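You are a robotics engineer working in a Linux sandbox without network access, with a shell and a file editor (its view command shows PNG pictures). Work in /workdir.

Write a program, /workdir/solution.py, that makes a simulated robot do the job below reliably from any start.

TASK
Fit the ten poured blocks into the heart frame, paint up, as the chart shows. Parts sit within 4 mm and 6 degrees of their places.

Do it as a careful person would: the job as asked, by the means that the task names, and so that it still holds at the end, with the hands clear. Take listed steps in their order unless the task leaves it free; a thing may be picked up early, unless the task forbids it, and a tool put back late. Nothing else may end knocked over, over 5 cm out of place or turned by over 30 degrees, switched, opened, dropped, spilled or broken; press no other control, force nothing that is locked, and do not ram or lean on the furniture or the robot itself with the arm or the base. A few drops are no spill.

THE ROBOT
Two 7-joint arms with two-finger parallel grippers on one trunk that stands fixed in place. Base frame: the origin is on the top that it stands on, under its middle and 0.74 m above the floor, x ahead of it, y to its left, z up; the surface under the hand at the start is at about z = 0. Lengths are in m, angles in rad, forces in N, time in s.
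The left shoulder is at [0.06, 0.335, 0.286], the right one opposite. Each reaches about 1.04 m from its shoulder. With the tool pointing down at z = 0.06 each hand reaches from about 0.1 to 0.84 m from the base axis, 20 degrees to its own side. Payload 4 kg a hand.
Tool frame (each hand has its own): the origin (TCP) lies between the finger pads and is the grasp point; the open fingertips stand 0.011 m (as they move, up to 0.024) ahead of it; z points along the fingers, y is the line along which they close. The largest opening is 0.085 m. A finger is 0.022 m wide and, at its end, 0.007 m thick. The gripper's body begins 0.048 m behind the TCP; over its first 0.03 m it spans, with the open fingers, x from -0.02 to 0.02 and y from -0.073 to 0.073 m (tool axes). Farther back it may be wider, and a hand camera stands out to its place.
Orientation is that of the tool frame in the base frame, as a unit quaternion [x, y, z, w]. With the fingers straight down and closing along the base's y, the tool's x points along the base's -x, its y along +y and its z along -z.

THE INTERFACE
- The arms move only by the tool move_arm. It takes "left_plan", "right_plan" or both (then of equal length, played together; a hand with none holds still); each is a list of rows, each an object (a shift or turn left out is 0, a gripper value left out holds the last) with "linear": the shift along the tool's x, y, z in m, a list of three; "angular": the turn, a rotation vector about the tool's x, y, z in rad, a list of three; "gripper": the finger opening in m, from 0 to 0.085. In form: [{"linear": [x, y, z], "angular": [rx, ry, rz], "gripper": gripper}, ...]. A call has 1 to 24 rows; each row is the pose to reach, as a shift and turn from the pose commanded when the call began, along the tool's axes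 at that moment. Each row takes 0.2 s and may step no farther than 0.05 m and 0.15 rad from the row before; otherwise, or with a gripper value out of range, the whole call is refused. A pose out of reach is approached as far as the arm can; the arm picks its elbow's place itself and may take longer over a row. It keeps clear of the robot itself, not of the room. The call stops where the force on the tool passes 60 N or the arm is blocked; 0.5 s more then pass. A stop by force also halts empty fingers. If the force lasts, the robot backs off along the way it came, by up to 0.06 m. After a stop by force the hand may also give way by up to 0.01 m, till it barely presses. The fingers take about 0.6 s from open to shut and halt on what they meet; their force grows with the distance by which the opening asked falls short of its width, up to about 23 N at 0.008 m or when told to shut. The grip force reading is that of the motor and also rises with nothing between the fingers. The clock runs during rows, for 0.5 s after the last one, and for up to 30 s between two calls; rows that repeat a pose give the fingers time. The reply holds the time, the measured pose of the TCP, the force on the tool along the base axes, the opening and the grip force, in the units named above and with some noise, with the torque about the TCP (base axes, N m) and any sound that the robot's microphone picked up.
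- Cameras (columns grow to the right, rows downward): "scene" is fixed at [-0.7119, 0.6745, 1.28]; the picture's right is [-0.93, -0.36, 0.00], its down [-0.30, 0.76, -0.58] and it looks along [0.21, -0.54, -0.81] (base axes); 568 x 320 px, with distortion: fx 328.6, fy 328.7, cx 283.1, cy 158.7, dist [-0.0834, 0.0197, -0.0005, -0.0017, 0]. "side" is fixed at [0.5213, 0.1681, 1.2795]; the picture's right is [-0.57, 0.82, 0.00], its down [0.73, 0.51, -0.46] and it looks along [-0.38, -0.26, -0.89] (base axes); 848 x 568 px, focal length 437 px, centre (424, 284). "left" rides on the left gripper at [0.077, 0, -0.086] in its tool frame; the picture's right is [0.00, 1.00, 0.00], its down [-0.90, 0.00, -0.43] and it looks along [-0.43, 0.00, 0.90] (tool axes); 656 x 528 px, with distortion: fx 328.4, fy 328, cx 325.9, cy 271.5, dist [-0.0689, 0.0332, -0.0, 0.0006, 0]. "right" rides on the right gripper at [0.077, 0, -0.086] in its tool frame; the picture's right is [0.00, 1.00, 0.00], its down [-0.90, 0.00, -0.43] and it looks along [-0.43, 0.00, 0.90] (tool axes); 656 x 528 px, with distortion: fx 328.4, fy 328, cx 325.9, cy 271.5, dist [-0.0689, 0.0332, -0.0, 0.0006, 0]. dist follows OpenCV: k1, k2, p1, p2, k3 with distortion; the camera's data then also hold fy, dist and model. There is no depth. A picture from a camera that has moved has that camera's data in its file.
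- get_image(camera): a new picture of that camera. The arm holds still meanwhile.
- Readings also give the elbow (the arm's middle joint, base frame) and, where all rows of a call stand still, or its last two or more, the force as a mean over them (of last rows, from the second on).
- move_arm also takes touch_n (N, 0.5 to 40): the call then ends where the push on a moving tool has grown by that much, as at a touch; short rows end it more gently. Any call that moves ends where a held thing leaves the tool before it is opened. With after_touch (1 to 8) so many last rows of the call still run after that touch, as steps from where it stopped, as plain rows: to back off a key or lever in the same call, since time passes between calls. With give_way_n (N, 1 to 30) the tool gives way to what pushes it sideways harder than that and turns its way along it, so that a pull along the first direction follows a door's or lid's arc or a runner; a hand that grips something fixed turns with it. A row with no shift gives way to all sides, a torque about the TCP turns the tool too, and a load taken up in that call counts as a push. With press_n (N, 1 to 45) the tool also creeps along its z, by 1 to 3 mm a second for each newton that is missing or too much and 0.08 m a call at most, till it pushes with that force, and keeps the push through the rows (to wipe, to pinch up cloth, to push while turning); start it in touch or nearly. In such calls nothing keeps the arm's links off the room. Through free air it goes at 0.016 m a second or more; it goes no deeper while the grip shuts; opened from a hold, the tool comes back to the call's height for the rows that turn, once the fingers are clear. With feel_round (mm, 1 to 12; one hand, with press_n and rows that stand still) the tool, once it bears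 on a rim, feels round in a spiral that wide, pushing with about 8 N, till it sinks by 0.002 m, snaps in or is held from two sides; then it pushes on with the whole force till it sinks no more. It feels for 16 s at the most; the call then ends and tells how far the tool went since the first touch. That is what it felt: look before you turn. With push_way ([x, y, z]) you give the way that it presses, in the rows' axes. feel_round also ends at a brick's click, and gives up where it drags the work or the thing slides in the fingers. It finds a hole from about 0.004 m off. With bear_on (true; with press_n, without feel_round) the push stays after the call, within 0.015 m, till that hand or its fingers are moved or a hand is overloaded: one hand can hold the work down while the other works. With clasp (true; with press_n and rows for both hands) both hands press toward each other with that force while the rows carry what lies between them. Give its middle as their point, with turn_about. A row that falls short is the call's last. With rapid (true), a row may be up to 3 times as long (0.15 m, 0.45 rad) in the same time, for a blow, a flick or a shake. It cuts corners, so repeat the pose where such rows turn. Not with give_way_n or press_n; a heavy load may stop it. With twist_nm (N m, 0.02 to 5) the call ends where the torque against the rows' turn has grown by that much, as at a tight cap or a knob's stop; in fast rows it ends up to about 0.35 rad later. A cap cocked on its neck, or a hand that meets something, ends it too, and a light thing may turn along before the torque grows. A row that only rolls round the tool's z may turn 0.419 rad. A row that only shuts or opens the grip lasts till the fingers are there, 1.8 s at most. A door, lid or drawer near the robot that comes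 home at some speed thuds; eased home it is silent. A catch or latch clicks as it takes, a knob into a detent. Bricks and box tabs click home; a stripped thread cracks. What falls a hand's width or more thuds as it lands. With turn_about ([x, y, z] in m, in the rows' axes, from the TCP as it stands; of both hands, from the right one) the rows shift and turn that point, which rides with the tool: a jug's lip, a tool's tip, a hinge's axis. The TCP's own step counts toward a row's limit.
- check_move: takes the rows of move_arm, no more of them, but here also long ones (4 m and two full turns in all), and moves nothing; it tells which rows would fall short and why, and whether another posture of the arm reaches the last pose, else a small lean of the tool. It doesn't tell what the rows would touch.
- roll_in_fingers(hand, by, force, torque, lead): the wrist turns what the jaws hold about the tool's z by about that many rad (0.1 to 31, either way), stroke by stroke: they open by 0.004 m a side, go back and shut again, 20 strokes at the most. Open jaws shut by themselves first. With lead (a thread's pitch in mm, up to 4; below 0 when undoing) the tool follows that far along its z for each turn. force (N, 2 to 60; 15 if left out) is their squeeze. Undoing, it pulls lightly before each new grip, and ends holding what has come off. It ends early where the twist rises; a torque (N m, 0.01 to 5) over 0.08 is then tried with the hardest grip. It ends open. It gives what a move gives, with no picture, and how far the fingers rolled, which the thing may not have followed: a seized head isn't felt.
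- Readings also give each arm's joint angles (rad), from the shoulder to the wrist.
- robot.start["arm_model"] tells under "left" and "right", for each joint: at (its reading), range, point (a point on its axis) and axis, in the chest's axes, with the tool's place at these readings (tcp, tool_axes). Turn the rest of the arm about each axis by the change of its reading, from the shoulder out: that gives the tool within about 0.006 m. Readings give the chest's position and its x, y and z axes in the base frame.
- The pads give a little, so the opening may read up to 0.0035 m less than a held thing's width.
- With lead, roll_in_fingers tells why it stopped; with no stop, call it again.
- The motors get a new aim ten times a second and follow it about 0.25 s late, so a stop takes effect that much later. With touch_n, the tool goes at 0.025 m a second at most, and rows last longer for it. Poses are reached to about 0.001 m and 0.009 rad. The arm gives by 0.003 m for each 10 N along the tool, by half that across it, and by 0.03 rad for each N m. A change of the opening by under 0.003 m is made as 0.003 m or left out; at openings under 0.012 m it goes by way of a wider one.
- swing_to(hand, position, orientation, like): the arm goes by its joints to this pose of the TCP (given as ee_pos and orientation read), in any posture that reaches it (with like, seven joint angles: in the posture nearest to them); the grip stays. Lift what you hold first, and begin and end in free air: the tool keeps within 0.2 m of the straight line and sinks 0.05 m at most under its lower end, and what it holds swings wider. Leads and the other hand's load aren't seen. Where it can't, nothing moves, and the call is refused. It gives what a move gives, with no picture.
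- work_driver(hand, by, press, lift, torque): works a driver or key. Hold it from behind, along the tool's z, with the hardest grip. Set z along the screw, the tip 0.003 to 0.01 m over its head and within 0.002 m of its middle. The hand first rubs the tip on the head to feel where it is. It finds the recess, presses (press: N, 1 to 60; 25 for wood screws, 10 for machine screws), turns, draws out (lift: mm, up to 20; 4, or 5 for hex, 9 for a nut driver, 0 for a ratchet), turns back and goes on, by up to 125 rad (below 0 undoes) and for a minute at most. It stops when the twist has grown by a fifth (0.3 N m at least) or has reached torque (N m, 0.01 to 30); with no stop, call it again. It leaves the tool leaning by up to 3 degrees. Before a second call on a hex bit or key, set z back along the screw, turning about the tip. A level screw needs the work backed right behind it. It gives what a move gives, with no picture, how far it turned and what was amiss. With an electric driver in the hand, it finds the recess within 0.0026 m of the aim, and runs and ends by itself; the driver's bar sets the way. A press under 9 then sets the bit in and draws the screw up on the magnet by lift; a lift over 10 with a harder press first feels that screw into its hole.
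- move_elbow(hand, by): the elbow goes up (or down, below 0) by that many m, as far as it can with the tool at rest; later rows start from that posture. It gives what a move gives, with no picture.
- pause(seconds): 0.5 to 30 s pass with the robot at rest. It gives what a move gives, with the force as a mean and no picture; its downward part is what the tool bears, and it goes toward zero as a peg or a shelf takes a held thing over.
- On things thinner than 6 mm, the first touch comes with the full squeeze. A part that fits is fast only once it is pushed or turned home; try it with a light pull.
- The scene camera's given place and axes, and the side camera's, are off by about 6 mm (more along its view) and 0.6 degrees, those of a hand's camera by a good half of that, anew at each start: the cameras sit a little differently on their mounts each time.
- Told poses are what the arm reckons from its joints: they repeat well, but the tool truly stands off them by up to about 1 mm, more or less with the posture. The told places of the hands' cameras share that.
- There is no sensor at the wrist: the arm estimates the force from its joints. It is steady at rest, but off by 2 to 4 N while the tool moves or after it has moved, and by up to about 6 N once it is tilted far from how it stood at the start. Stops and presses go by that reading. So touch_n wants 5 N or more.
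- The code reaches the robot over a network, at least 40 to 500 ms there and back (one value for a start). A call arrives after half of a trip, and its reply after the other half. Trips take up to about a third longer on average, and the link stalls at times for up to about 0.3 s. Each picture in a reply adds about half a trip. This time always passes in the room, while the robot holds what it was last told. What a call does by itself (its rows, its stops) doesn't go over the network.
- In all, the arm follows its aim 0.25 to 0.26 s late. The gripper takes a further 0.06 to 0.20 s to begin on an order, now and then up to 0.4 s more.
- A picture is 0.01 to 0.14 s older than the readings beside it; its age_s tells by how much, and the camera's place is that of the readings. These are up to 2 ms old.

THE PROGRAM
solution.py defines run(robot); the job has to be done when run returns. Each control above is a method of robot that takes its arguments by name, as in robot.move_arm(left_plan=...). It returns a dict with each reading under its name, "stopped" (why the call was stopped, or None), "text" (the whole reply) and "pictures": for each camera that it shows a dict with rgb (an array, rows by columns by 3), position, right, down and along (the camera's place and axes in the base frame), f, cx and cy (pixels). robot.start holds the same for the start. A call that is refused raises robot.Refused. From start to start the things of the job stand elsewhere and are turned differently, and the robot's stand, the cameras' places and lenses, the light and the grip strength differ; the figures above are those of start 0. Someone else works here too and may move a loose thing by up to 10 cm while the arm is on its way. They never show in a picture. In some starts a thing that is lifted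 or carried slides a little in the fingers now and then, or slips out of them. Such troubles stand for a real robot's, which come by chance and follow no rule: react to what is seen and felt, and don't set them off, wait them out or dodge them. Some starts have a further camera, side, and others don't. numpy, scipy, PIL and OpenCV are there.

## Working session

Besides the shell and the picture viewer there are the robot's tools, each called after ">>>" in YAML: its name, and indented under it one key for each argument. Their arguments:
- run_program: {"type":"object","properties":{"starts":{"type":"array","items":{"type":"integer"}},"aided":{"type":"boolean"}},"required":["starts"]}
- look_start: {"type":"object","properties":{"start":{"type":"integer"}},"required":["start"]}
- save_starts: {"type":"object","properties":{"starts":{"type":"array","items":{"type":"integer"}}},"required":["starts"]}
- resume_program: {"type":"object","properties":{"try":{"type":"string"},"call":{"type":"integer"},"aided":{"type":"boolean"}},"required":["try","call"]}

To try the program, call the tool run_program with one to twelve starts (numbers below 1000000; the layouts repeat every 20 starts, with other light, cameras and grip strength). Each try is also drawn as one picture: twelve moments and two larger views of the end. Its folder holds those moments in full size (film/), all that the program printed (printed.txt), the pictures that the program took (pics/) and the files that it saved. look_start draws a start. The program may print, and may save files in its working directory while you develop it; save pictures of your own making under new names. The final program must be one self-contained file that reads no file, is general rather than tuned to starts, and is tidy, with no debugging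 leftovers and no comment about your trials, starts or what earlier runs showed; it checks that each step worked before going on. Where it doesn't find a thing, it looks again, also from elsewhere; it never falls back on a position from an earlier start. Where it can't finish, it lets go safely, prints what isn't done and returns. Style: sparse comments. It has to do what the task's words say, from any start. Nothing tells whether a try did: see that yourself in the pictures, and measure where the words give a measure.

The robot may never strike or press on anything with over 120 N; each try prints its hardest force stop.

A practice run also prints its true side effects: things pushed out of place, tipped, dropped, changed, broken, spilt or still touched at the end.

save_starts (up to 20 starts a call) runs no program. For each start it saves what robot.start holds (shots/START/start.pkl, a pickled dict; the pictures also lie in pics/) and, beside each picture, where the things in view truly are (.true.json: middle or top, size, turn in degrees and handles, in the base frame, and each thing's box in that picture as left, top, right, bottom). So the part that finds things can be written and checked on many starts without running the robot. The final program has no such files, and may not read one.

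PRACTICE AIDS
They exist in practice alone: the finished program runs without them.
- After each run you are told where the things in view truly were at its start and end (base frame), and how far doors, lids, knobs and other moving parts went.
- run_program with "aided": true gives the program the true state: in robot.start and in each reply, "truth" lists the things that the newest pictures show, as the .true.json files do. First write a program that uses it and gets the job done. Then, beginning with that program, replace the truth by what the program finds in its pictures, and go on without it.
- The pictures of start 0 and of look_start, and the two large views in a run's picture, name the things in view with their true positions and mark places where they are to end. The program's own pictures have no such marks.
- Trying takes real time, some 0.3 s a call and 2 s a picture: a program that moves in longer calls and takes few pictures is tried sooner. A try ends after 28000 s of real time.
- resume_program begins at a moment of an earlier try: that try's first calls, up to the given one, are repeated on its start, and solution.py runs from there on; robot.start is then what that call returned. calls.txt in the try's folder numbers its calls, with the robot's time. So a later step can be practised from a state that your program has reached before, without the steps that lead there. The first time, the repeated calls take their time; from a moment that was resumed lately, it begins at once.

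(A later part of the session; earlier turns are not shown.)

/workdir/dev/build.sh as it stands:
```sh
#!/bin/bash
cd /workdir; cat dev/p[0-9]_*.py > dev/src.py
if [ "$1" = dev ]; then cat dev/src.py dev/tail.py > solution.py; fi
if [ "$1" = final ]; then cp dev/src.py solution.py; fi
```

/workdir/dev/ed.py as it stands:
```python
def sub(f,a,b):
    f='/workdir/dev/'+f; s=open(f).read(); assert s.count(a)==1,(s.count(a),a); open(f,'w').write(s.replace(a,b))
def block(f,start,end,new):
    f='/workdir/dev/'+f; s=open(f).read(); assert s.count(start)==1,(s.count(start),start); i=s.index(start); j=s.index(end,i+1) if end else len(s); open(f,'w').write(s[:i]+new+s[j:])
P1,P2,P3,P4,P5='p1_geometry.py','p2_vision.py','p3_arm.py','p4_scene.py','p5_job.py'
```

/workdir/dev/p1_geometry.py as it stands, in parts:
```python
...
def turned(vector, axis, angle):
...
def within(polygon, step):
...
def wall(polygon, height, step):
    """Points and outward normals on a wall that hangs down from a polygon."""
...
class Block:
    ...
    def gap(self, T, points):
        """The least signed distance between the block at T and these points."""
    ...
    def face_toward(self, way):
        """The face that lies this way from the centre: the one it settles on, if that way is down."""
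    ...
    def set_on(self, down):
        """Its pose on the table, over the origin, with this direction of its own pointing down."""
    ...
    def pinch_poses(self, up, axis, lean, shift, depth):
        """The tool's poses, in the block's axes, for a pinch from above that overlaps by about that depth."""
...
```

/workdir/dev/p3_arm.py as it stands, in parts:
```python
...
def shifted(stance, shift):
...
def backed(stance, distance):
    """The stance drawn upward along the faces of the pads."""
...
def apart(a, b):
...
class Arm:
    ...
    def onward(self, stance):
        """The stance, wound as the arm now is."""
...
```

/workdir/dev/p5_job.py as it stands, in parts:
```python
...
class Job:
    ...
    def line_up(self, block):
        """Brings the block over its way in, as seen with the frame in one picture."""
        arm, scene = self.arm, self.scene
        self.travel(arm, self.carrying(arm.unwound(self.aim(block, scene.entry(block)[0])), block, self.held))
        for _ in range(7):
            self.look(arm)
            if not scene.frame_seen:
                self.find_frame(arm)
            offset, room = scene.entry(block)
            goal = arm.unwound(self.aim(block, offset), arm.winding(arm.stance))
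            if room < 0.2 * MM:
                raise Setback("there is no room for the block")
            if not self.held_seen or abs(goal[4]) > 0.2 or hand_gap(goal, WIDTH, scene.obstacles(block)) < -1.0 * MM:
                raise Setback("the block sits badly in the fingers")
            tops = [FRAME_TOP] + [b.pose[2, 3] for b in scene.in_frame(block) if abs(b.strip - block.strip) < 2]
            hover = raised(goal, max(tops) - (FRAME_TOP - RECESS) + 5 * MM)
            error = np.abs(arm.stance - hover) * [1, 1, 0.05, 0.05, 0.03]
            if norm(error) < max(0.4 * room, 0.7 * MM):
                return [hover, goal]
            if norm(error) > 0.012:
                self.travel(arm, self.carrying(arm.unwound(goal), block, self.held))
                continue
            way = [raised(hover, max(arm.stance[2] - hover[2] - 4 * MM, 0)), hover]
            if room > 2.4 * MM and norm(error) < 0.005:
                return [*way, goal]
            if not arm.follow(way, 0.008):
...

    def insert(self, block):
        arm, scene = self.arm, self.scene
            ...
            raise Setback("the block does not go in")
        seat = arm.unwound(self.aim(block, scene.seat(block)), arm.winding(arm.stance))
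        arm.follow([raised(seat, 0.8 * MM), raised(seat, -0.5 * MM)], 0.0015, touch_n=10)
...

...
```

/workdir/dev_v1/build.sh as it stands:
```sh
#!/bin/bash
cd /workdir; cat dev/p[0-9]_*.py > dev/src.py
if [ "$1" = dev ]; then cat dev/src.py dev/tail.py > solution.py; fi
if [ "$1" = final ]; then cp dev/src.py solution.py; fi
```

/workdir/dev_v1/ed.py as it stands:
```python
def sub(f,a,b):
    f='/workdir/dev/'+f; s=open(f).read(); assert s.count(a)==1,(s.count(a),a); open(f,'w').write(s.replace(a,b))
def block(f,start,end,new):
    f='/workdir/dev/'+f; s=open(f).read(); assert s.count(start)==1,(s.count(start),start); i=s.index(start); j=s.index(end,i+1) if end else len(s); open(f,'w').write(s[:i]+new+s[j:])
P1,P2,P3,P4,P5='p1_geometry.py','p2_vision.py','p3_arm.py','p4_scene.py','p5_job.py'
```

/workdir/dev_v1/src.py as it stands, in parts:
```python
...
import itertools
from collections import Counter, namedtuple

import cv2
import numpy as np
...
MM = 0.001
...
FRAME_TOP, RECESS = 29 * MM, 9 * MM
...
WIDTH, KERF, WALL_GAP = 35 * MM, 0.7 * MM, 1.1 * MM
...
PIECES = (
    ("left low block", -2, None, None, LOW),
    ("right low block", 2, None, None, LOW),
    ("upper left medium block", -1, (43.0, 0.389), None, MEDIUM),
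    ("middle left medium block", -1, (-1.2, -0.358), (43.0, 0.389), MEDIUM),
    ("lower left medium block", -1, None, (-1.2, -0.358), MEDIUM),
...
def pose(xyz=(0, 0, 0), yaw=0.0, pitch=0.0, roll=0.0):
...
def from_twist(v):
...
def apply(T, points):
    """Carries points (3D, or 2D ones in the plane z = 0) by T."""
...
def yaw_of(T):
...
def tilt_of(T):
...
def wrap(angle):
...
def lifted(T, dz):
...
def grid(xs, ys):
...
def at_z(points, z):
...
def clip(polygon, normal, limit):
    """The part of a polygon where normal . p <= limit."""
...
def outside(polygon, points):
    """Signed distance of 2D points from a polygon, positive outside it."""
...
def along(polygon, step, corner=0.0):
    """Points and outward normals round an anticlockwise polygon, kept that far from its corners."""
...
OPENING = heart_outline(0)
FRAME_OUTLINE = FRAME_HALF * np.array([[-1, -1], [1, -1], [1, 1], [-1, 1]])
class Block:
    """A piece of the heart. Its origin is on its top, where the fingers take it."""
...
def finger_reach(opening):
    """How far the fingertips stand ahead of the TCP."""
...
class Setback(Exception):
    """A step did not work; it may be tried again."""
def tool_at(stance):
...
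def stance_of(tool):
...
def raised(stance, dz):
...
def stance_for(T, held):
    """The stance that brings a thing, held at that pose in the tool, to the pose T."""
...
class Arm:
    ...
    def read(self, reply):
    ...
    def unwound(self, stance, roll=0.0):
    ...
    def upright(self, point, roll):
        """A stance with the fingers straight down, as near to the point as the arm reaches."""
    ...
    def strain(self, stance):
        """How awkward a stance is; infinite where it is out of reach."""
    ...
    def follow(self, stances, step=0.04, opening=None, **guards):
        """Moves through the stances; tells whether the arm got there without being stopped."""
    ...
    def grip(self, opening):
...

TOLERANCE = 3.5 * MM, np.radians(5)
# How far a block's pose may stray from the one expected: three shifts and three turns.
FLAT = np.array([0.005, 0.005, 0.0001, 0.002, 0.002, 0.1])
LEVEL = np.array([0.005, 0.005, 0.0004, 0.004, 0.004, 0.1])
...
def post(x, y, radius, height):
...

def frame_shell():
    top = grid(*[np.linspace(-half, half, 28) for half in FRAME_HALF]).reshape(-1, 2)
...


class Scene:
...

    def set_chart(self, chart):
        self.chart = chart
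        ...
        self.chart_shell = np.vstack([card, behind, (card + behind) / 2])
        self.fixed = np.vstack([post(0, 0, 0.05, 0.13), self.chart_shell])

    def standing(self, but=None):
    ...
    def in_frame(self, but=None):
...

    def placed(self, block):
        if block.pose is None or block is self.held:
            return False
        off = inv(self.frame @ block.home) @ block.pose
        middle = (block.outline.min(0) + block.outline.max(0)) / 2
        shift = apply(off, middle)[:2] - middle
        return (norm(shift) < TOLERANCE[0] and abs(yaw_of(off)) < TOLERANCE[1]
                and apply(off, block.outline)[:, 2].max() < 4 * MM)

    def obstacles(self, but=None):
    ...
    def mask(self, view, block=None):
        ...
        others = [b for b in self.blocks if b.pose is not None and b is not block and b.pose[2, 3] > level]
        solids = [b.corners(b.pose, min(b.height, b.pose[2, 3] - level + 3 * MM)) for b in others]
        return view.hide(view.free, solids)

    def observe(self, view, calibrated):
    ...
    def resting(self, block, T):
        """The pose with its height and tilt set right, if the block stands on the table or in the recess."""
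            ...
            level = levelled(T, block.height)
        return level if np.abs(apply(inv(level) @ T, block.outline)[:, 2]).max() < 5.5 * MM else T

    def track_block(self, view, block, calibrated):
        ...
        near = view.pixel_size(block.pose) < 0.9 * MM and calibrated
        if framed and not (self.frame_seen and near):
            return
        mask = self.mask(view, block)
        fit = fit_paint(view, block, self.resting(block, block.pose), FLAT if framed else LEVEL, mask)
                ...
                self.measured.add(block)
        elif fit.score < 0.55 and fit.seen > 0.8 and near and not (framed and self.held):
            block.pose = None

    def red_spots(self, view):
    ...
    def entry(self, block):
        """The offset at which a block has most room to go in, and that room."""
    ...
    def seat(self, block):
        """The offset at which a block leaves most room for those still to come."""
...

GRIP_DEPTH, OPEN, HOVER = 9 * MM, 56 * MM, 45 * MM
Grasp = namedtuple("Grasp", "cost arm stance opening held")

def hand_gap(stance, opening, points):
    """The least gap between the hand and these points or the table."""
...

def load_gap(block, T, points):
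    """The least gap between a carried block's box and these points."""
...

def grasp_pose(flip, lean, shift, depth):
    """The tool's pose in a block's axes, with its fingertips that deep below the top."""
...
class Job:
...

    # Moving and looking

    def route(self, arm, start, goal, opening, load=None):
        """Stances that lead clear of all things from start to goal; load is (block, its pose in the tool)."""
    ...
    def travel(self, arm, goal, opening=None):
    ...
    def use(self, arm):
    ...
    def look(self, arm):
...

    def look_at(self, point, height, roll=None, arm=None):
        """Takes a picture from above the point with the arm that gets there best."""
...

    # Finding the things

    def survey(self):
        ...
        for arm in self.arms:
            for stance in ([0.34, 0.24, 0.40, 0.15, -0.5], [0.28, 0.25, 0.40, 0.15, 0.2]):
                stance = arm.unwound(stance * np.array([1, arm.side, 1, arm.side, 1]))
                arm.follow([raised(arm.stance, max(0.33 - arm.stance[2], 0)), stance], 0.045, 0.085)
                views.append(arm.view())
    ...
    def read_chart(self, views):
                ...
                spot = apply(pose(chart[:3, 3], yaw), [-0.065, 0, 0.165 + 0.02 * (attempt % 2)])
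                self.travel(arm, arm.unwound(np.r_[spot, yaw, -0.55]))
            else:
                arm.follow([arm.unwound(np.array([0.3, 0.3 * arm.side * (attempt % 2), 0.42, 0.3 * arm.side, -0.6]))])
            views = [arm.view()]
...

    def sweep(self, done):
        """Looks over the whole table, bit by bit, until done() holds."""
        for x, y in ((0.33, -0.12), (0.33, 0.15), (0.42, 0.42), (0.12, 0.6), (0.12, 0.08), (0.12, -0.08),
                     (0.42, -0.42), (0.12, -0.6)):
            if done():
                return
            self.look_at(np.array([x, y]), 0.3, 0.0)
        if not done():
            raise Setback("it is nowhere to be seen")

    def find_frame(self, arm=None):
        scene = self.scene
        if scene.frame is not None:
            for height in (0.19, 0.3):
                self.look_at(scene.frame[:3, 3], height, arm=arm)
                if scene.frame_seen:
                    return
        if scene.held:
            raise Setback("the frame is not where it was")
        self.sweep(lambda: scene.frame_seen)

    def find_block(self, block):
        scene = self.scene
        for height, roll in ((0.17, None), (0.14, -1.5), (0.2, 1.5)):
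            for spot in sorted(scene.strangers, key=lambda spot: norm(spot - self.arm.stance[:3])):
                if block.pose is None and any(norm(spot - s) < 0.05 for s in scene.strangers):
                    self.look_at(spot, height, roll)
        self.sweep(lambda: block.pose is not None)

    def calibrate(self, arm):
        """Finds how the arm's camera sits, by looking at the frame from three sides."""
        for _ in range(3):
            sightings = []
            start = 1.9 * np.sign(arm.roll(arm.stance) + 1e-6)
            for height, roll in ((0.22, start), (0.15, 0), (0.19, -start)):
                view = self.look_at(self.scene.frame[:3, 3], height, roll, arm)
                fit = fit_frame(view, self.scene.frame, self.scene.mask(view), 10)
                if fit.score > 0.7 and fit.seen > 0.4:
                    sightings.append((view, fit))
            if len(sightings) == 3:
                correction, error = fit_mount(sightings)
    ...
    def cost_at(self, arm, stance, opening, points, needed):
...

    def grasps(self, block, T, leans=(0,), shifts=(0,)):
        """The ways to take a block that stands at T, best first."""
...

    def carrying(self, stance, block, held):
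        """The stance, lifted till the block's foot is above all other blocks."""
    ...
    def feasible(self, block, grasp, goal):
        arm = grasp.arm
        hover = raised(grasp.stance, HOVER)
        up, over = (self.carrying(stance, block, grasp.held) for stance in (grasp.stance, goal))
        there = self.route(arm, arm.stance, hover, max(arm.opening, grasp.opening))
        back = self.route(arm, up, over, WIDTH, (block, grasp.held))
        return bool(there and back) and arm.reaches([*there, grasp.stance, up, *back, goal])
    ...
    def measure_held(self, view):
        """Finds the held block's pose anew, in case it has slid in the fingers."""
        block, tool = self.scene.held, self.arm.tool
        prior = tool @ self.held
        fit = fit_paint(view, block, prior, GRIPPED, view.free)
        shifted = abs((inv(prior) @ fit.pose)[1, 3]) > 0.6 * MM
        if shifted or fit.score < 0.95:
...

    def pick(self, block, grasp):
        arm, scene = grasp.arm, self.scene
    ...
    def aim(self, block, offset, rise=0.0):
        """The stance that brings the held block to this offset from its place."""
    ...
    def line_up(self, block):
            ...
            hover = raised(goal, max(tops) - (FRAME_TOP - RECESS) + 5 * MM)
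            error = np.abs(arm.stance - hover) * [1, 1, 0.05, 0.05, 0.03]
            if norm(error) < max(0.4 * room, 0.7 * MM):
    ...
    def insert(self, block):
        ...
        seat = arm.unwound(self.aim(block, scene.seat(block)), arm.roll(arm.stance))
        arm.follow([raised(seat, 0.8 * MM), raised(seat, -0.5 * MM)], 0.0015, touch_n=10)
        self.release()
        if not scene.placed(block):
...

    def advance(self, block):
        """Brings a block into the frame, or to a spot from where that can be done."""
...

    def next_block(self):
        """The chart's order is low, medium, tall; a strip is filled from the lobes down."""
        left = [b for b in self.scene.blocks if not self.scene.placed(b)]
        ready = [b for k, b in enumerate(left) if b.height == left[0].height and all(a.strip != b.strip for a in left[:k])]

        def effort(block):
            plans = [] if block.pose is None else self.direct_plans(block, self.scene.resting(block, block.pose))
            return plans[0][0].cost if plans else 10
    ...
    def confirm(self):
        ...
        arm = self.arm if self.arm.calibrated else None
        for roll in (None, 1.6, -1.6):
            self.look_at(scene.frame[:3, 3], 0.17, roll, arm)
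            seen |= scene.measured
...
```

```bash
cd /workdir && cat > dev/e2.py <<'E'
import sys; sys.path.insert(0,'/workdir/dev')
from ed import *
sub(P4,'''TOLERANCE = 3.5 * MM, np.radians(5)
''','''TOLERANCE = 3.5 * MM, np.radians(5)
WORK_RADIUS = 0.53  # farther from the frame, things belong to other work
''')
block(P4,'def frame_shell','    def set_chart','''def frame_surface(step):
    """Points on the frame's pale top, and on its bare wood."""
    plate = within(FRAME_OUTLINE, step)
    hollow = outside(OPENING, plate) < 0
    top = at_z(np.vstack([plate[~hollow], along(OPENING, step / 2)[0]]), 0)
    return top, np.vstack([at_z(plate[hollow], -RECESS), wall(OPENING, RECESS, step)[0], wall(FRAME_OUTLINE, FRAME_TOP, step)[0]])


class Scene:
    """Where the things are, as far as the pictures have shown."""
    FRAME_SHELL = np.vstack(frame_surface(6 * MM))

    def __init__(self, shoulders):
        self.blocks = [Block(*piece) for piece in PIECES]
        self.frame = self.chart = self.search = self.held = None
        self.frame_seen = False
        self.measured = set()
        self.strangers = []
        self.fixed = self.stands = np.vstack([post(0, 0, 0.05, 0.13)] + [post(x, y, 0.05, z) for x, y, z in shoulders])

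''')
sub(P4,'np.vstack([post(0, 0, 0.05, 0.13), self.chart_shell])','np.vstack([self.stands, self.chart_shell])')
sub(P4,'''    def placed(self, block):
        if block.pose is None or block is self.held:
            return False
''','''    def lose(self, block):
        if block.pose is not None:
            block.pose, block.last_seen = None, apply(block.pose, block.centre)

    def level(self, block):
        """Whether the block stands paint up, on the table or in the recess."""
        return block.pose is not None and self.resting(block, block.pose) is not block.pose

    def placed(self, block):
        if not self.level(block) or block is self.held:
            return False
''')
sub(P4,'''        return (norm(shift) < TOLERANCE[0] and abs(yaw_of(off)) < TOLERANCE[1]
                and apply(off, block.outline)[:, 2].max() < 4 * MM)
''','''        return norm(shift) < TOLERANCE[0] and abs(yaw_of(off)) < TOLERANCE[1]
''')
sub(P4,'''        solids = [b.corners(b.pose, min(b.height, b.pose[2, 3] - level + 3 * MM)) for b in others]
''','''        solids = [b.corners(b.pose, min(b.height, b.pose[2, 3] - level + 3 * MM)) for b in others]
        solids += [b.corners(b.pose) for b in self.standing(block) if not self.level(b)]
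''')
sub(P4,'''        return level if np.abs(apply(inv(level) @ T, block.outline)[:, 2]).max() < 5.5 * MM else T
''','''        return level if tilt_of(T) < 0.4 and np.abs(apply(inv(level) @ T, block.outline)[:, 2]).max() < 5.5 * MM else T
''')
sub(P4,'''        if framed and not (self.frame_seen and near):
            return
''','''        if tilt_of(block.pose) > 0.6 or framed and not (self.frame_seen and near):
            return
''')
sub(P4,'''        elif fit.score < 0.55 and fit.seen > 0.8 and near and not (framed and self.held):
            block.pose = None
''','''        elif fit.score < 0.55 and fit.seen > 0.8 and near and self.level(block):
            maybe_covered = framed and (self.held or any(b.pose is None for b in self.blocks))
            if not maybe_covered:
                self.lose(block)
''')

# job
block(P5,'GRIP_DEPTH, OPEN','def hand_gap','''GRIP_DEPTH, SPARE, HOVER = 9 * MM, 21 * MM, 45 * MM
LEANS = (0, 0.25, -0.25, 0.45, -0.45, 0.65, -0.65, 0.85, -0.85)
DEPTHS = np.array([13, 9, 5.5, 3]) * MM
Grasp = namedtuple("Grasp", "cost arm stance width opening held")
# A block's pose as it is let go, the one in which it comes to rest, and the fingers' opening for that.
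Landing = namedtuple("Landing", "release rest opening")


''')
block(P5,'def grasp_pose','    # Moving and looking','''def landing_on(face, block, held, width):
    """How to let a held block go so that it settles on this face, tipping over if need be."""
    normal = block.normals[face]
    axis = np.cross(normal, held[2, :3])
    options = []
    for tilt in np.arange(0, 0.8, 0.04):
        if block.face_toward(turned(normal, axis, tilt + 0.13)) != face:
            break
        T = block.set_on(turned(normal, axis, tilt))
        tool = T @ inv(held)
        opening = width + (8 * MM if abs(tool[2, 1]) > 0.15 else SPARE)
        slant = np.pi - tilt_of(tool)
        drop = max(1.5 * MM - hand_gap(stance_of(tool), opening, np.zeros((0, 3))), 0)
        if slant < 1.13 and drop < 7 * MM:
            corners = block.corners(T)
            pivot = pose(corners[corners[:, 2].argmin()])
            rest = pivot @ from_twist(np.r_[0, 0, 0, T[:3, :3] @ axis * tilt / (norm(axis) + 1e-12)]) @ inv(pivot) @ T
            rest = lifted(rest, -block.corners(rest)[:, 2].min())
            options.append((tilt + 3 * max(slant - 1, 0) + 80 * drop, Landing(lifted(T, drop), rest, opening)))
    return min(options, key=lambda option: option[0])[1] if options else None


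class Job:
    def __init__(self, robot):
        self.arms = [Arm(robot, "left"), Arm(robot, "right")]
        self.scene = Scene([arm.shoulder for arm in self.arms])
        self.arm = None
        self.held, self.held_seen, self.width = None, False, WIDTH

''')
block(P5,'    def look_at','    # Finding the things','''    def nearest_arm(self, point):
        return min(self.arms, key=lambda a: norm(a.upright(point, 0)[:3] - point) - 0.05 * (a is self.arm)
                   + 0.02 * a.strain(a.upright(point, 0)))

    def look_at(self, point, height, winding=None, arm=None, aside=0.0):
        """Takes a picture from above the point; aside moves the camera outward, for a slanting view."""
        point = np.r_[point[:2], height]
        arm = arm or self.nearest_arm(point)
        self.use(arm)
        winding = np.clip(arm.winding(arm.stance), -2.2, 2.2) if winding is None else winding
        points = self.scene.obstacles(self.scene.held)
        for rise, turn in itertools.product((0, 0.06, 0.14, 0.24), (0, 1, -1)):
            wound = np.clip(winding + turn, -2.5, 2.5)
            stance = arm.upright(point + [0, 0, rise] + aside * tool_at(arm.upright(point, wound))[:3, 0], wound)
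            if hand_gap(stance, arm.opening, points) > 0.025:
                break
        self.travel(arm, stance)
        return self.look(arm)

''')
sub(P5,'''            for stance in ([0.34, 0.24, 0.40, 0.15, -0.5], [0.28, 0.25, 0.40, 0.15, 0.2]):
                stance = arm.unwound(stance * np.array([1, arm.side, 1, arm.side, 1]))
''','''            for x, lean in ((0.34, -0.5), (0.28, 0.2)):
                stance = arm.unwound(np.array([x, 0.245 * arm.side, 0.4, 0.15 * arm.side, lean, 0]))
''')
sub(P5,'np.r_[spot, yaw, -0.55]','np.r_[spot, yaw, -0.55, 0]')
sub(P5,'0.3 * arm.side, -0.6]','0.3 * arm.side, -0.6, 0]')
block(P5,'    def sweep','    def calibrate','''    def sweep(self, done):
        """Looks over the whole table, bit by bit, until done() holds."""
        for x, y in ((0.33, -0.12), (0.33, 0.15), (0.42, 0.42), (0.12, 0.6), (0.12, 0.08), (0.12, -0.08),
                     (0.42, -0.42), (0.12, -0.6)):
            if not done():
                self.look_at(np.array([x, y]), 0.3, 0.0)

    def find_frame(self, arm=None):
        scene = self.scene
        if scene.frame is not None:
            for height in (0.19, 0.3):
                self.look_at(scene.frame[:3, 3], height, arm=arm)
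                if scene.frame_seen:
                    return
        if not scene.held:
            self.sweep(lambda: scene.frame_seen)
        if not scene.frame_seen:
            raise Setback("the frame is not to be seen")

    def examine(self, block, spot, turn):
        """Looks at a spot from all round, for a block that may have fallen over."""
        arm = self.nearest_arm(np.r_[spot[:2], 0.16])
        self.use(arm)
        if not arm.calibrated:
            self.calibrate(arm)
        arm.grip(0.085)
        views = []
        for winding in np.array([2.1, 0.5, -1.0, -2.5]) * turn:
            if block.pose is None:
                views.append(self.look_at(spot, 0.165, winding, arm, 0.05))
        if block.pose is None:
            self.scene.find_fallen(views, spot)

    def find_block(self, block):
        """Searches where the block was last, then at unknown painted things, then everywhere."""
        scene = self.scene
        last = self.arm.stance[:3] if block.last_seen is None else block.last_seen

        def unknown(radius):
            spots = [s for s in scene.strangers if norm(s - last) < radius and norm(s - scene.frame[:3, 3]) < WORK_RADIUS]
            return sorted(spots, key=lambda spot: norm(spot - last))

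        if block.last_seen is not None:
            self.look_at(last, 0.2)
            if block.pose is None and unknown(0.08):
                self.examine(block, unknown(0.08)[0], 1)
        for spot in unknown(2):
            if block.pose is None:
                self.look_at(spot, 0.17)
        self.sweep(lambda: block.pose is not None)
        for spot in unknown(2)[:3] + [last] * (block.last_seen is not None):
            if block.pose is None:
                self.examine(block, spot, -1)
        if block.pose is None:
            raise Setback("the block is nowhere to be seen")

''')
sub(P5,'''            for height, roll in ((0.22, start), (0.15, 0), (0.19, -start)):
                view = self.look_at(self.scene.frame[:3, 3], height, roll, arm)''','''            for height, winding in ((0.22, start), (0.15, 0), (0.19, -start)):
                view = self.look_at(self.scene.frame[:3, 3], height, winding, arm)''')
block(P5,'    def grasps','    def carrying','''    def grasps(self, block, T, axes=(0,), leans=(0,), shifts=(0,), depths=(GRIP_DEPTH,)):
        """The ways to take a block that lies at T, best first."""
        points = self.scene.obstacles(block)
        points = points[norm(points - T[:3, 3], axis=1) < 0.42]
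        found = {}
        for axis, lean, shift, depth in itertools.product([a for a in axes if abs(T[2, a]) < 0.75], leans, shifts, depths):
            width = block.pinches[axis][0]
            poses = enumerate(block.pinch_poses(T[2, :3], axis, lean, shift, depth))
            for (flip, tool), arm in itertools.product(poses, self.arms):
                stance = arm.unwound(stance_for(T, inv(tool)))
                key = arm, axis, lean, shift, flip
                if key in found or np.isinf(self.cost_at(arm, stance, width, points, 0)):
                    continue
                cost, opening = min((self.cost_at(arm, stance, width + spare, points, 0.5 * MM) + 40 * (SPARE - spare),
                                     width + spare) for spare in (SPARE, 9 * MM))
                cost += (arm.strain(backed(stance, HOVER)) / 2 + 2 * abs(lean) + 60 * abs(shift) + 300 * max(GRIP_DEPTH - depth, 0)
                         + 0.8 * (arm is not self.arm) + 0.05 * abs(stance[3] - arm.stance[3]))
                if np.isfinite(cost):
                    found[key] = Grasp(cost, arm, stance, width, opening, inv(tool_at(stance)) @ T)
        return sorted(found.values(), key=lambda grasp: grasp.cost)

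    def direct_plans(self, block, T):
        """Pairs of a grasp and the stance at which it puts the block in its place, best first."""
        plans = []
        for grasp in self.grasps(block, T) if tilt_of(T) < 0.1 else []:
            goal = grasp.arm.unwound(stance_for(self.scene.frame @ block.home, grasp.held))
            cost = self.cost_at(grasp.arm, goal, WIDTH + SPARE, self.scene.fixed, 0.006) + 0.1 * abs(goal[3] - grasp.stance[3])
            if np.isfinite(cost):
                plans.append((grasp._replace(cost=grasp.cost + cost), goal))
        return sorted(plans, key=lambda plan: plan[0].cost)

    def free_spots(self, arm, block, held, start, landing):
        """The landing, moved to free spots of the table, nearest first and each time turned another way."""
        scene = self.scene
        points = scene.obstacles(block)
        spots = grid(np.arange(0.14, 0.52, 0.025), scene.frame[1, 3] + np.arange(-0.35, 0.36, 0.025)).reshape(-1, 2)
        radius = norm(np.vstack([block.corners(landing.release), block.corners(landing.rest)])[:, :2], axis=1).max()
        room = cKDTree(points[:, :2]).query(spots)[0] - radius
        spots, room = spots[room > 0.012], room[room > 0.012]
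        detour = norm(spots - start[:2], axis=1) + 0.5 * norm(spots - scene.frame[:2, 3], axis=1) + 8 * np.maximum(0.04 - room, 0)
        outward = (spots - arm.shoulder[:2]) / norm(spots - arm.shoulder[:2], axis=1)[:, None]
        tool = landing.release @ inv(held)
        turns = wrap(np.arange(8) * np.pi / 4)
        yaws = start[3] + turns - stance_of(tool)[3]
        costs = [detour + 0.03 * abs(turn) - 0.3 * outward @ apply(pose(yaw=yaw), tool[:3, 2])[:2] for turn, yaw in zip(turns, yaws)]
        offered = set()
        for turn, k in zip(*np.unravel_index(np.argsort(costs, axis=None)[:600], np.shape(costs))):
            if turn in offered:
                continue
            release, rest = (pose((*spots[k], 0), yaws[turn]) @ T for T in landing[:2])
            if self.cost_at(arm, arm.unwound(stance_for(release, held)), landing.opening, points, 1 * MM) < 1.6:
                if tilt_of(rest) > 0.1 or any(grasp.cost < 2 for grasp, _ in self.direct_plans(block, rest)):
                    offered.add(turn)
                    yield Landing(release, rest, landing.opening)

    def plans(self, block):
        """Grasps with their goals: in the frame if it can be, else paint up on the table, else on a side."""
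        T = self.scene.resting(block, block.pose)
        direct = self.direct_plans(block, T)
        for grasp, goal in direct:
            if grasp.cost < 4:
                yield grasp, goal, None
        grasps = self.grasps(block, T, (0, 2), LEANS, (0, 0.008, -0.008), DEPTHS)
        for faces in ([0], block.sides if tilt_of(T) > 0.6 else []):
            landings = ((grasp, landing_on(face, block, grasp.held, grasp.width)) for grasp in grasps for face in faces)
            for grasp, landing in itertools.islice((pair for pair in landings if pair[1]), 14):
                for spot in itertools.islice(self.free_spots(grasp.arm, block, grasp.held, grasp.stance, landing), 2):
                    yield grasp, grasp.arm.unwound(stance_for(spot.release, grasp.held)), spot
        for grasp, goal in direct:
            yield grasp, goal, None

''')
sub(P5,'''        hover = raised(grasp.stance, HOVER)
''','''        hover = backed(grasp.stance, HOVER)
''')
sub(P5,'back = self.route(arm, up, over, WIDTH, (block, grasp.held))','back = self.route(arm, up, over, grasp.width, (block, grasp.held))')
sub(P5,'''        block, tool = self.scene.held, self.arm.tool
''','''        block, tool = self.scene.held, self.arm.tool
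        if self.arm.opening < 0.01:
            raise Setback("the block has slipped out of the fingers")
''')
block(P5,'    def pick','    def aim','''    def approach(self, block, grasp):
        """Goes over the block; gives the grasp's stance for the block as it is seen from there."""
        arm, scene, stance = grasp.arm, self.scene, grasp.stance
        level = scene.level(block)
        for _ in range(4):
            self.travel(arm, backed(stance, HOVER), grasp.opening)
            self.look(arm)
            if level and block not in scene.measured:
                scene.lose(block)
                raise Setback("the block is not where it was")
            planned, stance = stance, arm.onward(stance_for(scene.resting(block, block.pose), grasp.held))
            if apart(stance, planned) > 0.02 or hand_gap(stance, grasp.opening, scene.obstacles(block)) < -1 * MM:
                raise Setback("the block has been moved")
            if apart(stance, planned) < 0.01:
                break
        return stance

    def pick(self, block, grasp):
        arm, scene = grasp.arm, self.scene
        stance = self.approach(block, grasp)
        arm.follow([backed(stance, HOVER - 0.01), stance], 0.005, touch_n=8)
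        if apart(arm.stance, stance) > 2.5 * MM:
            scene.lose(block)
            raise Setback("the fingers met something on the way down")
        arm.grip(0.0)
        if abs(arm.opening - grasp.width + 1 * MM) > 3.5 * MM:
            arm.grip(grasp.opening)
            scene.lose(block)
            raise Setback("the fingers did not close on the block's faces")
        block.pose = expected = arm.tool @ grasp.held
        if scene.level(block):
            self.look(arm)
        block.pose = expected if block.pose is None else block.pose
        scene.held, self.held, self.width = block, inv(arm.tool) @ block.pose, grasp.width
        if not arm.follow([self.carrying(arm.stance, block, self.held)], 0.015):
            raise Setback("the lift was cut short")

    def release(self, opening, rest=None):
        """Lets the held block go and draws the fingers off it; rest is where it is to tip to."""
        arm, block = self.arm, self.scene.held
        block.pose = arm.tool @ self.held if rest is None else rest
        arm.grip(opening)
        self.scene.held = None
        arm.follow([backed(arm.stance, distance) for distance in (0.004, 0.012, 0.06)], 0.025 if rest is None else 0.006)
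        if rest is None:
            self.look(arm)
        else:
            arm.follow([raised(arm.stance, 0.07)])
            self.scene.lose(block)

    def set_down(self, block, landing):
        arm = self.arm
        self.travel(arm, self.carrying(arm.unwound(stance_for(landing.release, self.held)), block, self.held))
        self.look(arm)
        if load_gap(block, landing.release, self.scene.obstacles(block)) < 0.003:
            raise Setback("the spot is not free")
        goal = arm.onward(stance_for(landing.release, self.held))
        tips = tilt_of(landing.release) > 0.01
        if arm.follow([raised(goal, 0.008)], 0.005, touch_n=8):
            arm.follow([raised(goal, 1 * MM if tips else -1.5 * MM)], 0.0015, touch_n=6)
        self.release(landing.opening, landing.rest if tips else None)

''')
s=open('/workdir/dev/'+P5).read()
s=s.replace('arm.unwound(self.aim(block, offset), arm.winding(arm.stance))','arm.onward(self.aim(block, offset))').replace('arm.unwound(self.aim(block, scene.seat(block)), arm.winding(arm.stance))','arm.onward(self.aim(block, scene.seat(block)))').replace('[1, 1, 0.05, 0.05, 0.03]','[1, 1, 0.05, 0.05, 0.03, 0.02]')
open('/workdir/dev/'+P5,'w').write(s)
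sub(P5,'''touch_n=10)
        self.release()''','''touch_n=10)
        self.release(WIDTH + SPARE)''')
block(P5,'    def advance','    def next_block','''    def drag(self, block, shift):
        """Presses the shut fingers on a block and draws it along by this shift."""
        scene = self.scene
        T = scene.resting(block, block.pose)
        face = block.face_toward(T[2, :3])
        touch = apply(T, block.centre) + [0, 0, block.radii[face] / (block.normals[face] @ T[2, :3]) + finger_reach(0)]
        points = scene.obstacles(block)
        options = []
        for arm, turn in itertools.product(self.arms, np.arange(8) * np.pi / 4):
            stance = arm.unwound(np.r_[touch, yaw_of(T) + turn, 0, 0])
            cost = sum(self.cost_at(arm, s, 0, points, 0.5 * MM) for s in (stance, shifted(stance, shift)))
            options.append((cost + 0.8 * (arm is not self.arm) + 0.05 * abs(stance[3] - arm.stance[3]), arm, stance))
        cost, arm, stance = min(options, key=lambda option: option[0])
        if np.isinf(cost):
            raise Setback("the fingers cannot get at the block")
        self.use(arm)
        if not arm.calibrated:
            return self.calibrate(arm)
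        self.travel(arm, raised(stance, HOVER), 0.0)
        arm.follow([raised(stance, 0.008)], 0.005, touch_n=8)
        arm.follow([raised(stance, -0.005)], 0.001, touch_n=5)
        arm.follow([shifted(arm.stance, shift)], 0.002, press_n=6)
        arm.follow([raised(arm.stance, dz) for dz in (0.004, 0.06)], 0.025)
        arm.grip(WIDTH + SPARE)
        block.pose = pose(shift) @ T
        self.look(arm)
        if block not in scene.measured:
            scene.lose(block)

    def free_up(self, block):
        """Draws a block that cannot be gripped where it lies to where it can."""
        T = self.scene.resting(block, block.pose)
        points = self.scene.obstacles(block)
        points = points[points[:, 2] > block.corners(T)[:, 2].min() + 3 * MM]
        least = min(block.gap(T, points), 0) - 1 * MM
        for length, turn in itertools.product((0.008, 0.014, 0.022, 0.032), np.arange(16) * np.pi / 8):
            shift = apply(pose(yaw=yaw_of(self.scene.frame) + turn), [length, 0])
            if (all(block.gap(pose(shift * part) @ T, points) > least for part in (0.35, 0.7, 1))
                    and self.grasps(block, pose(0.85 * shift) @ T, (0, 2), (0, 0.45, -0.45), (0,), DEPTHS[1:3])):
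                return self.drag(block, shift)
        raise Setback("no grasp reaches the block")

    def make_room(self, block):
        """Draws the neighbour that stands most in the way back to its place, and a little beyond."""
        scene = self.scene
        outline = apply(scene.frame @ block.home, block.rim)
        neighbours = [b for b in scene.in_frame(block) if scene.placed(b)]
        other = min(neighbours, key=lambda b: outside(b.outline, apply(inv(b.pose), outline)[:, :2]).min())
        away = [np.sign(other.strip - block.strip), (other.strip == block.strip) * np.sign(other.home[1, 3] - block.home[1, 3])]
        shift = apply(scene.frame @ other.home, np.multiply(away, 1.8 * MM)) - other.pose[:3, 3]
        self.drag(other, shift * [1, 1, 0])

    def advance(self, block):
        """Takes one step toward having the block in its place."""
        scene = self.scene
        if block.pose is None:
            return self.find_block(block)
        if all(scene.placed(b) for b in scene.in_frame(block)) and scene.entry(block)[1] < 0.35 * MM:
            return self.make_room(block)
        for grasp, goal, landing in self.plans(block):
            self.use(grasp.arm)
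            if not grasp.arm.calibrated:
                return self.calibrate(grasp.arm)
            if self.feasible(block, grasp, goal):
                self.pick(block, grasp)
                return self.set_down(block, landing) if landing else self.insert(block)
        self.free_up(block)

    def put_aside(self, block):
        arm = self.arm
        arm.follow([self.carrying(arm.stance, block, self.held)], 0.01)
        landing = landing_on(0, block, self.held, self.width)
        for spot in itertools.islice(self.free_spots(arm, block, self.held, arm.stance, landing), 3) if landing else []:
            with suppress(Setback):
                return self.set_down(block, spot)
            if arm.opening < 0.01:
                return
        arm.follow([raised(arm.stance, -block.corners(arm.tool @ self.held)[:, 2].min())], 0.002, touch_n=6)
        self.release(self.width + 8 * MM, arm.tool @ self.held)

    def recover(self):
        """Leaves the hand empty and in free air, with whatever it held lying on the table."""
        arm, scene = self.arm, self.scene
        if scene.held:
            arm.grip(0.0)
        if scene.held and arm.opening > 0.01:
            self.put_aside(scene.held)
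        if scene.held:
            scene.held.pose = arm.tool @ self.held
            scene.lose(scene.held)
            scene.held = None
        arm.follow([backed(arm.stance, 0.02), raised(arm.stance, max(0.15 - arm.stance[2], 0.02))], 0.02)
        arm.grip(WIDTH + SPARE)
        self.look(arm)

''')
sub(P5,'''        left = [b for b in self.scene.blocks if not self.scene.placed(b)]
''','''        left = [b for b in self.scene.blocks if not self.scene.placed(b)]
        strays = [b for b in left if b.last_seen is not None and b.pose is None or b in self.scene.in_frame()]
        if strays:
            return max(strays, key=lambda b: np.inf if b.pose is None else b.corners(b.pose)[:, 2].max())
''')
sub(P5,'''        for roll in (None, 1.6, -1.6):
            self.look_at(scene.frame[:3, 3], 0.17, roll, arm)''','''        for winding in (None, 1.6, -1.6):
            self.look_at(scene.frame[:3, 3], 0.17, winding, arm)''')
sub(P5,'''            block.pose = None
        return all''','''            scene.lose(block)
        return all''')
sub(P1,'from collections import Counter, namedtuple\n','from collections import Counter, namedtuple\nfrom contextlib import suppress\n')
E
python3 dev/e2.py && dev/build.sh && python3 -c "
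import sys; sys.path.insert(0,'dev')
from src import *
import time; t=time.time(); B=[Block(*p) for p in PIECES]; print(time.time()-t)
np.set_printoptions(precision=2,suppress=True,linewidth=200)
for b in B:
    print(b.name,b.centre*1e3,b.sides,b.radii[b.sides]*1e3,[b.face_toward(b.normals[s])==s for s in b.sides])
    for face in [1,*b.sides]:
        T=b.set_on(b.normals[face]); out=[]
        for axis in (0,2):
            if abs(T[2,axis])>.75: continue
            for lean in (0,.85,-.85):
                for tool in list(b.pinch_poses(T[2,:3],axis,lean,0,.009))[:1]:
                    for f in [0]+(list(b.sides) if face==1 else []):
                        L=landing_on(f,b,inv(tool),b.pinches[axis][0])
                        if L: out.append('a%d l%.1f>f%d(%d°,%.0fmm)'%(axis,lean,f,np.degrees(np.pi-tilt_of(L.release@tool)),1e3*b.corners(L.release)[:,2].min()))
        print('   on',face,' '.join(out[:7]))
" 2>&1 | cut -c1-200
```

```text
<string>:15: UserWarning: Gimbal lock detected. Setting third angle to zero since it is not possible to uniquely determine all angles.
0.07150459289550781
left low block [  3.08  -1.09 -10.  ] [2 3] [14.42 28.96] [np.True_, np.False_]
   on 1 a0 l0.8>f2(57°,0mm) a0 l-0.8>f2(57°,0mm)
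   on 2 a2 l0.0>f0(55°,0mm) a2 l0.8>f0(57°,0mm) a2 l-0.8>f0(57°,0mm)
   on 3 a0 l0.0>f0(57°,0mm) a0 l0.8>f0(41°,0mm) a2 l0.0>f0(57°,0mm) a2 l0.8>f0(57°,0mm) a2 l-0.8>f0(55°,0mm)
right low block [ -3.08  -1.05 -10.  ] [2 3] [14.42 28.98] [np.True_, np.False_]
   on 1 a0 l0.8>f2(57°,0mm) a0 l-0.8>f2(57°,0mm)
   on 2 a2 l0.0>f0(55°,0mm) a2 l0.8>f0(57°,0mm) a2 l-0.8>f0(57°,0mm)
   on 3 a0 l0.0>f0(57°,0mm) a0 l0.8>f0(41°,0mm) a2 l0.0>f0(57°,0mm) a2 l0.8>f0(55°,0mm) a2 l-0.8>f0(57°,0mm)
upper left medium block [ -1.21  -2.3  -15.5 ] [2 3 4] [16.29 18.71 17.24] [np.True_, np.True_, np.True_]
   on 1 a0 l0.0>f2(55°,0mm) a0 l0.0>f3(57°,2mm) a0 l0.0>f4(55°,0mm) a0 l0.8>f2(57°,0mm) a0 l0.8>f3(60°,2mm) a0 l0.8>f4(45°,0mm) a0 l-0.8>f2(57°,0mm)
   on 2 a2 l0.0>f0(57°,0mm) a2 l0.8>f0(57°,0mm) a2 l-0.8>f0(57°,0mm)
   on 3 a2 l0.0>f0(57°,0mm) a2 l0.8>f0(57°,0mm) a2 l-0.8>f0(57°,0mm)
   on 4 a0 l0.0>f0(55°,0mm) a0 l0.8>f0(41°,0mm) a2 l0.0>f0(57°,0mm) a2 l0.8>f0(57°,0mm) a2 l-0.8>f0(57°,0mm)
middle left medium block [  1.65   0.29 -15.5 ] [2 3 4 5] [20.83 15.85 19.15 21.03] [np.True_, np.True_, np.True_, np.True_]
   on 1 a0 l0.0>f2(62°,0mm) a0 l0.0>f3(55°,0mm) a0 l0.0>f4(60°,4mm) a0 l0.8>f3(57°,0mm) a0 l0.8>f4(57°,0mm) a0 l0.8>f5(44°,0mm) a0 l-0.8>f2(45°,0mm)
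   on 2 a0 l0.0>f0(57°,0mm) a0 l-0.8>f0(41°,0mm) a2 l0.0>f0(57°,0mm) a2 l0.8>f0(57°,0mm) a2 l-0.8>f0(57°,0mm)
   on 3 a2 l0.0>f0(57°,0mm) a2 l0.8>f0(57°,0mm) a2 l-0.8>f0(57°,0mm)
   on 4 a2 l0.0>f0(57°,0mm) a2 l0.8>f0(57°,0mm) a2 l-0.8>f0(57°,0mm)
   on 5 a0 l0.0>f0(55°,0mm) a0 l0.8>f0(41°,0mm) a2 l0.0>f0(57°,0mm) a2 l0.8>f0(57°,0mm) a2 l-0.8>f0(57°,0mm)
lower left medium block [  1.37  -6.67 -15.5 ] [2 3 4 5] [18.87 15.79 21.26 16.13] [np.True_, np.True_, np.True_, np.True_]
   on 1 a0 l0.0>f2(60°,5mm) a0 l0.0>f3(57°,0mm) a0 l0.0>f4(62°,0mm) a0 l0.0>f5(55°,0mm) a0 l0.8>f3(51°,0mm) a0 l0.8>f5(57°,0mm) a0 l-0.8>f2(57°,0mm)
   on 2 a2 l0.0>f0(57°,0mm) a2 l0.8>f0(57°,0mm) a2 l-0.8>f0(57°,0mm)
   on 3 a0 l0.0>f0(57°,0mm) a0 l0.8>f0(41°,0mm) a2 l0.0>f0(57°,0mm) a2 l0.8>f0(57°,0mm) a2 l-0.8>f0(57°,0mm)
   on 4 a0 l0.0>f0(57°,0mm) a0 l-0.8>f0(41°,0mm) a2 l0.0>f0(57°,0mm) a2 l0.8>f0(57°,0mm) a2 l-0.8>f0(57°,0mm)
   on 5 a2 l0.0>f0(55°,0mm) a2 l0.8>f0(57°,0mm) a2 l-0.8>f0(57°,0mm)
upper right medium block [ -1.04  -2.62 -15.5 ] [2 3 4] [16.46 19.56 18.54] [np.True_, np.True_, np.True_]
   on 1 a0 l0.0>f2(55°,0mm) a0 l0.0>f4(57°,2mm) a0 l0.8>f2(57°,0mm) a0 l0.8>f3(46°,0mm) a0 l0.8>f4(57°,0mm) a0 l-0.8>f2(57°,0mm) a0 l-0.8>f4(57°,0mm)
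   on 2 a2 l0.0>f0(57°,0mm) a2 l0.8>f0(57°,0mm) a2 l-0.8>f0(57°,0mm)
   on 3 a0 l0.0>f0(57°,0mm) a0 l0.8>f0(41°,0mm) a2 l0.0>f0(57°,0mm) a2 l0.8>f0(57°,0mm) a2 l-0.8>f0(57°,0mm)
   on 4 a2 l0.0>f0(57°,0mm) a2 l0.8>f0(57°,0mm) a2 l-0.8>f0(57°,0mm)
middle right medium block [ -0.21  -0.6  -15.5 ] [2 3 4 5] [19.4  17.29 17.71 18.98] [np.True_, np.True_, np.True_, np.True_]
   on 1 a0 l0.0>f2(60°,0mm) a0 l0.0>f3(55°,0mm) a0 l0.0>f4(57°,2mm) a0 l0.8>f3(57°,0mm) a0 l0.8>f4(57°,0mm) a0 l0.8>f5(47°,0mm) a0 l-0.8>f2(46°,0mm)
   on 2 a0 l0.0>f0(57°,0mm) a0 l-0.8>f0(41°,0mm) a2 l0.0>f0(57°,0mm) a2 l0.8>f0(57°,0mm) a2 l-0.8>f0(57°,0mm)
   on 3 a2 l0.0>f0(57°,0mm) a2 l0.8>f0(57°,0mm) a2 l-0.8>f0(57°,0mm)
   on 4 a2 l0.0>f0(57°,0mm) a2 l0.8>f0(57°,0mm) a2 l-0.8>f0(57°,0mm)
   on 5 a0 l0.0>f0(55°,0mm) a0 l0.8>f0(41°,0mm) a2 l0.0>f0(57°,0mm) a2 l0.8>f0(57°,0mm) a2 l-0.8>f0(57°,0mm)
lower right medium block [ -1.41  -5.49 -15.5 ] [2 3 4 5] [14.44 18.91 16.09 18.19] [np.True_, np.True_, np.True_, np.True_]
   on 1 a0 l0.0>f2(53°,0mm) a0 l0.0>f3(60°,7mm) a0 l0.0>f4(55°,2mm) a0 l0.0>f5(57°,0mm) a0 l0.8>f2(46°,0mm) a0 l0.8>f4(57°,0mm) a0 l-0.8>f3(57°,0mm)
   on 2 a0 l0.0>f0(57°,0mm) a0 l0.8>f0(41°,0mm) a2 l0.0>f0(55°,0mm) a2 l0.8>f0(57°,0mm) a2 l-0.8>f0(57°,0mm)
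   on 3 a2 l0.0>f0(57°,0mm) a2 l0.8>f0(57°,0mm) a2 l-0.8>f0(57°,0mm)
   on 4 a2 l0.0>f0(55°,0mm) a2 l0.8>f0(57°,0mm) a2 l-0.8>f0(57°,0mm)
   on 5 a0 l0.0>f0(57°,0mm) a0 l-0.8>f0(41°,0mm) a2 l0.0>f0(55°,0mm) a2 l0.8>f0(57°,0mm) a2 l-0.8>f0(57°,0mm)
upper tall block [ -0.75  -7.04 -21.  ] [2 3 4 5] [29.8  18.25 16.75 38.26] [np.True_, np.True_, np.True_, np.True_]
   on 1 a0 l0.0>f2(62°,0mm) a0 l0.0>f3(57°,0mm) a0 l0.0>f4(57°,0mm) a0 l0.8>f2(47°,0mm) a0 l0.8>f3(57°,0mm) a0 l0.8>f4(57°,0mm) a0 l-0.8>f3(57°,0mm)
   on 2 a0 l0.0>f0(57°,0mm) a0 l0.8>f0(41°,0mm) a2 l0.0>f0(57°,0mm) a2 l0.8>f0(57°,0mm) a2 l-0.8>f0(57°,0mm)
   on 3 a2 l0.0>f0(57°,0mm) a2 l0.8>f0(57°,0mm) a2 l-0.8>f0(57°,0mm)
   on 4 a2 l0.0>f0(60°,2mm) a2 l0.8>f0(57°,0mm) a2 l-0.8>f0(57°,0mm)
   on 5 a0 l0.0>f0(57°,0mm) a0 l-0.8>f0(41°,0mm) a2 l0.0>f0(57°,0mm) a2 l0.8>f0(57°,0mm) a2 l-0.8>f0(57°,0mm)
lower tall block [  0.62  -0.04 -21.  ] [2 3 4 5 6] [16.88 18.12 34.93 33.96 33.09] [np.True_, np.True_, np.True_, np.False_, np.False_]
   on 1 a0 l0.0>f2(57°,0mm) a0 l0.0>f3(57°,0mm) a0 l0.8>f2(57°,0mm) a0 l0.8>f3(57°,0mm) a0 l-0.8>f2(57°,0mm) a0 l-0.8>f3(57°,0mm) a0 l-0.8>f4(47°,0mm)
   on 2 a2 l0.0>f0(60°,2mm) a2 l0.8>f0(57°,0mm) a2 l-0.8>f0(57°,0mm)
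   on 3 a2 l0.0>f0(57°,0mm) a2 l0.8>f0(57°,0mm) a2 l-0.8>f0(57°,0mm)
   on 4 a0 l0.0>f0(57°,0mm) a0 l-0.8>f0(41°,0mm) a2 l0.0>f0(57°,0mm) a2 l0.8>f0(57°,0mm) a2 l-0.8>f0(57°,0mm)
   on 5 a0 l0.0>f0(57°,0mm) a0 l0.8>f0(41°,0mm) a2 l0.0>f0(57°,0mm) a2 l0.8>f0(57°,0mm) a2 l-0.8>f0(57°,0mm)
   on 6 a0 l0.0>f0(57°,0mm) a0 l0.8>f0(41°,0mm) a2 l0.0>f0(57°,0mm) a2 l0.8>f0(60°,1mm) a2 l-0.8>f0(57°,0mm)
```

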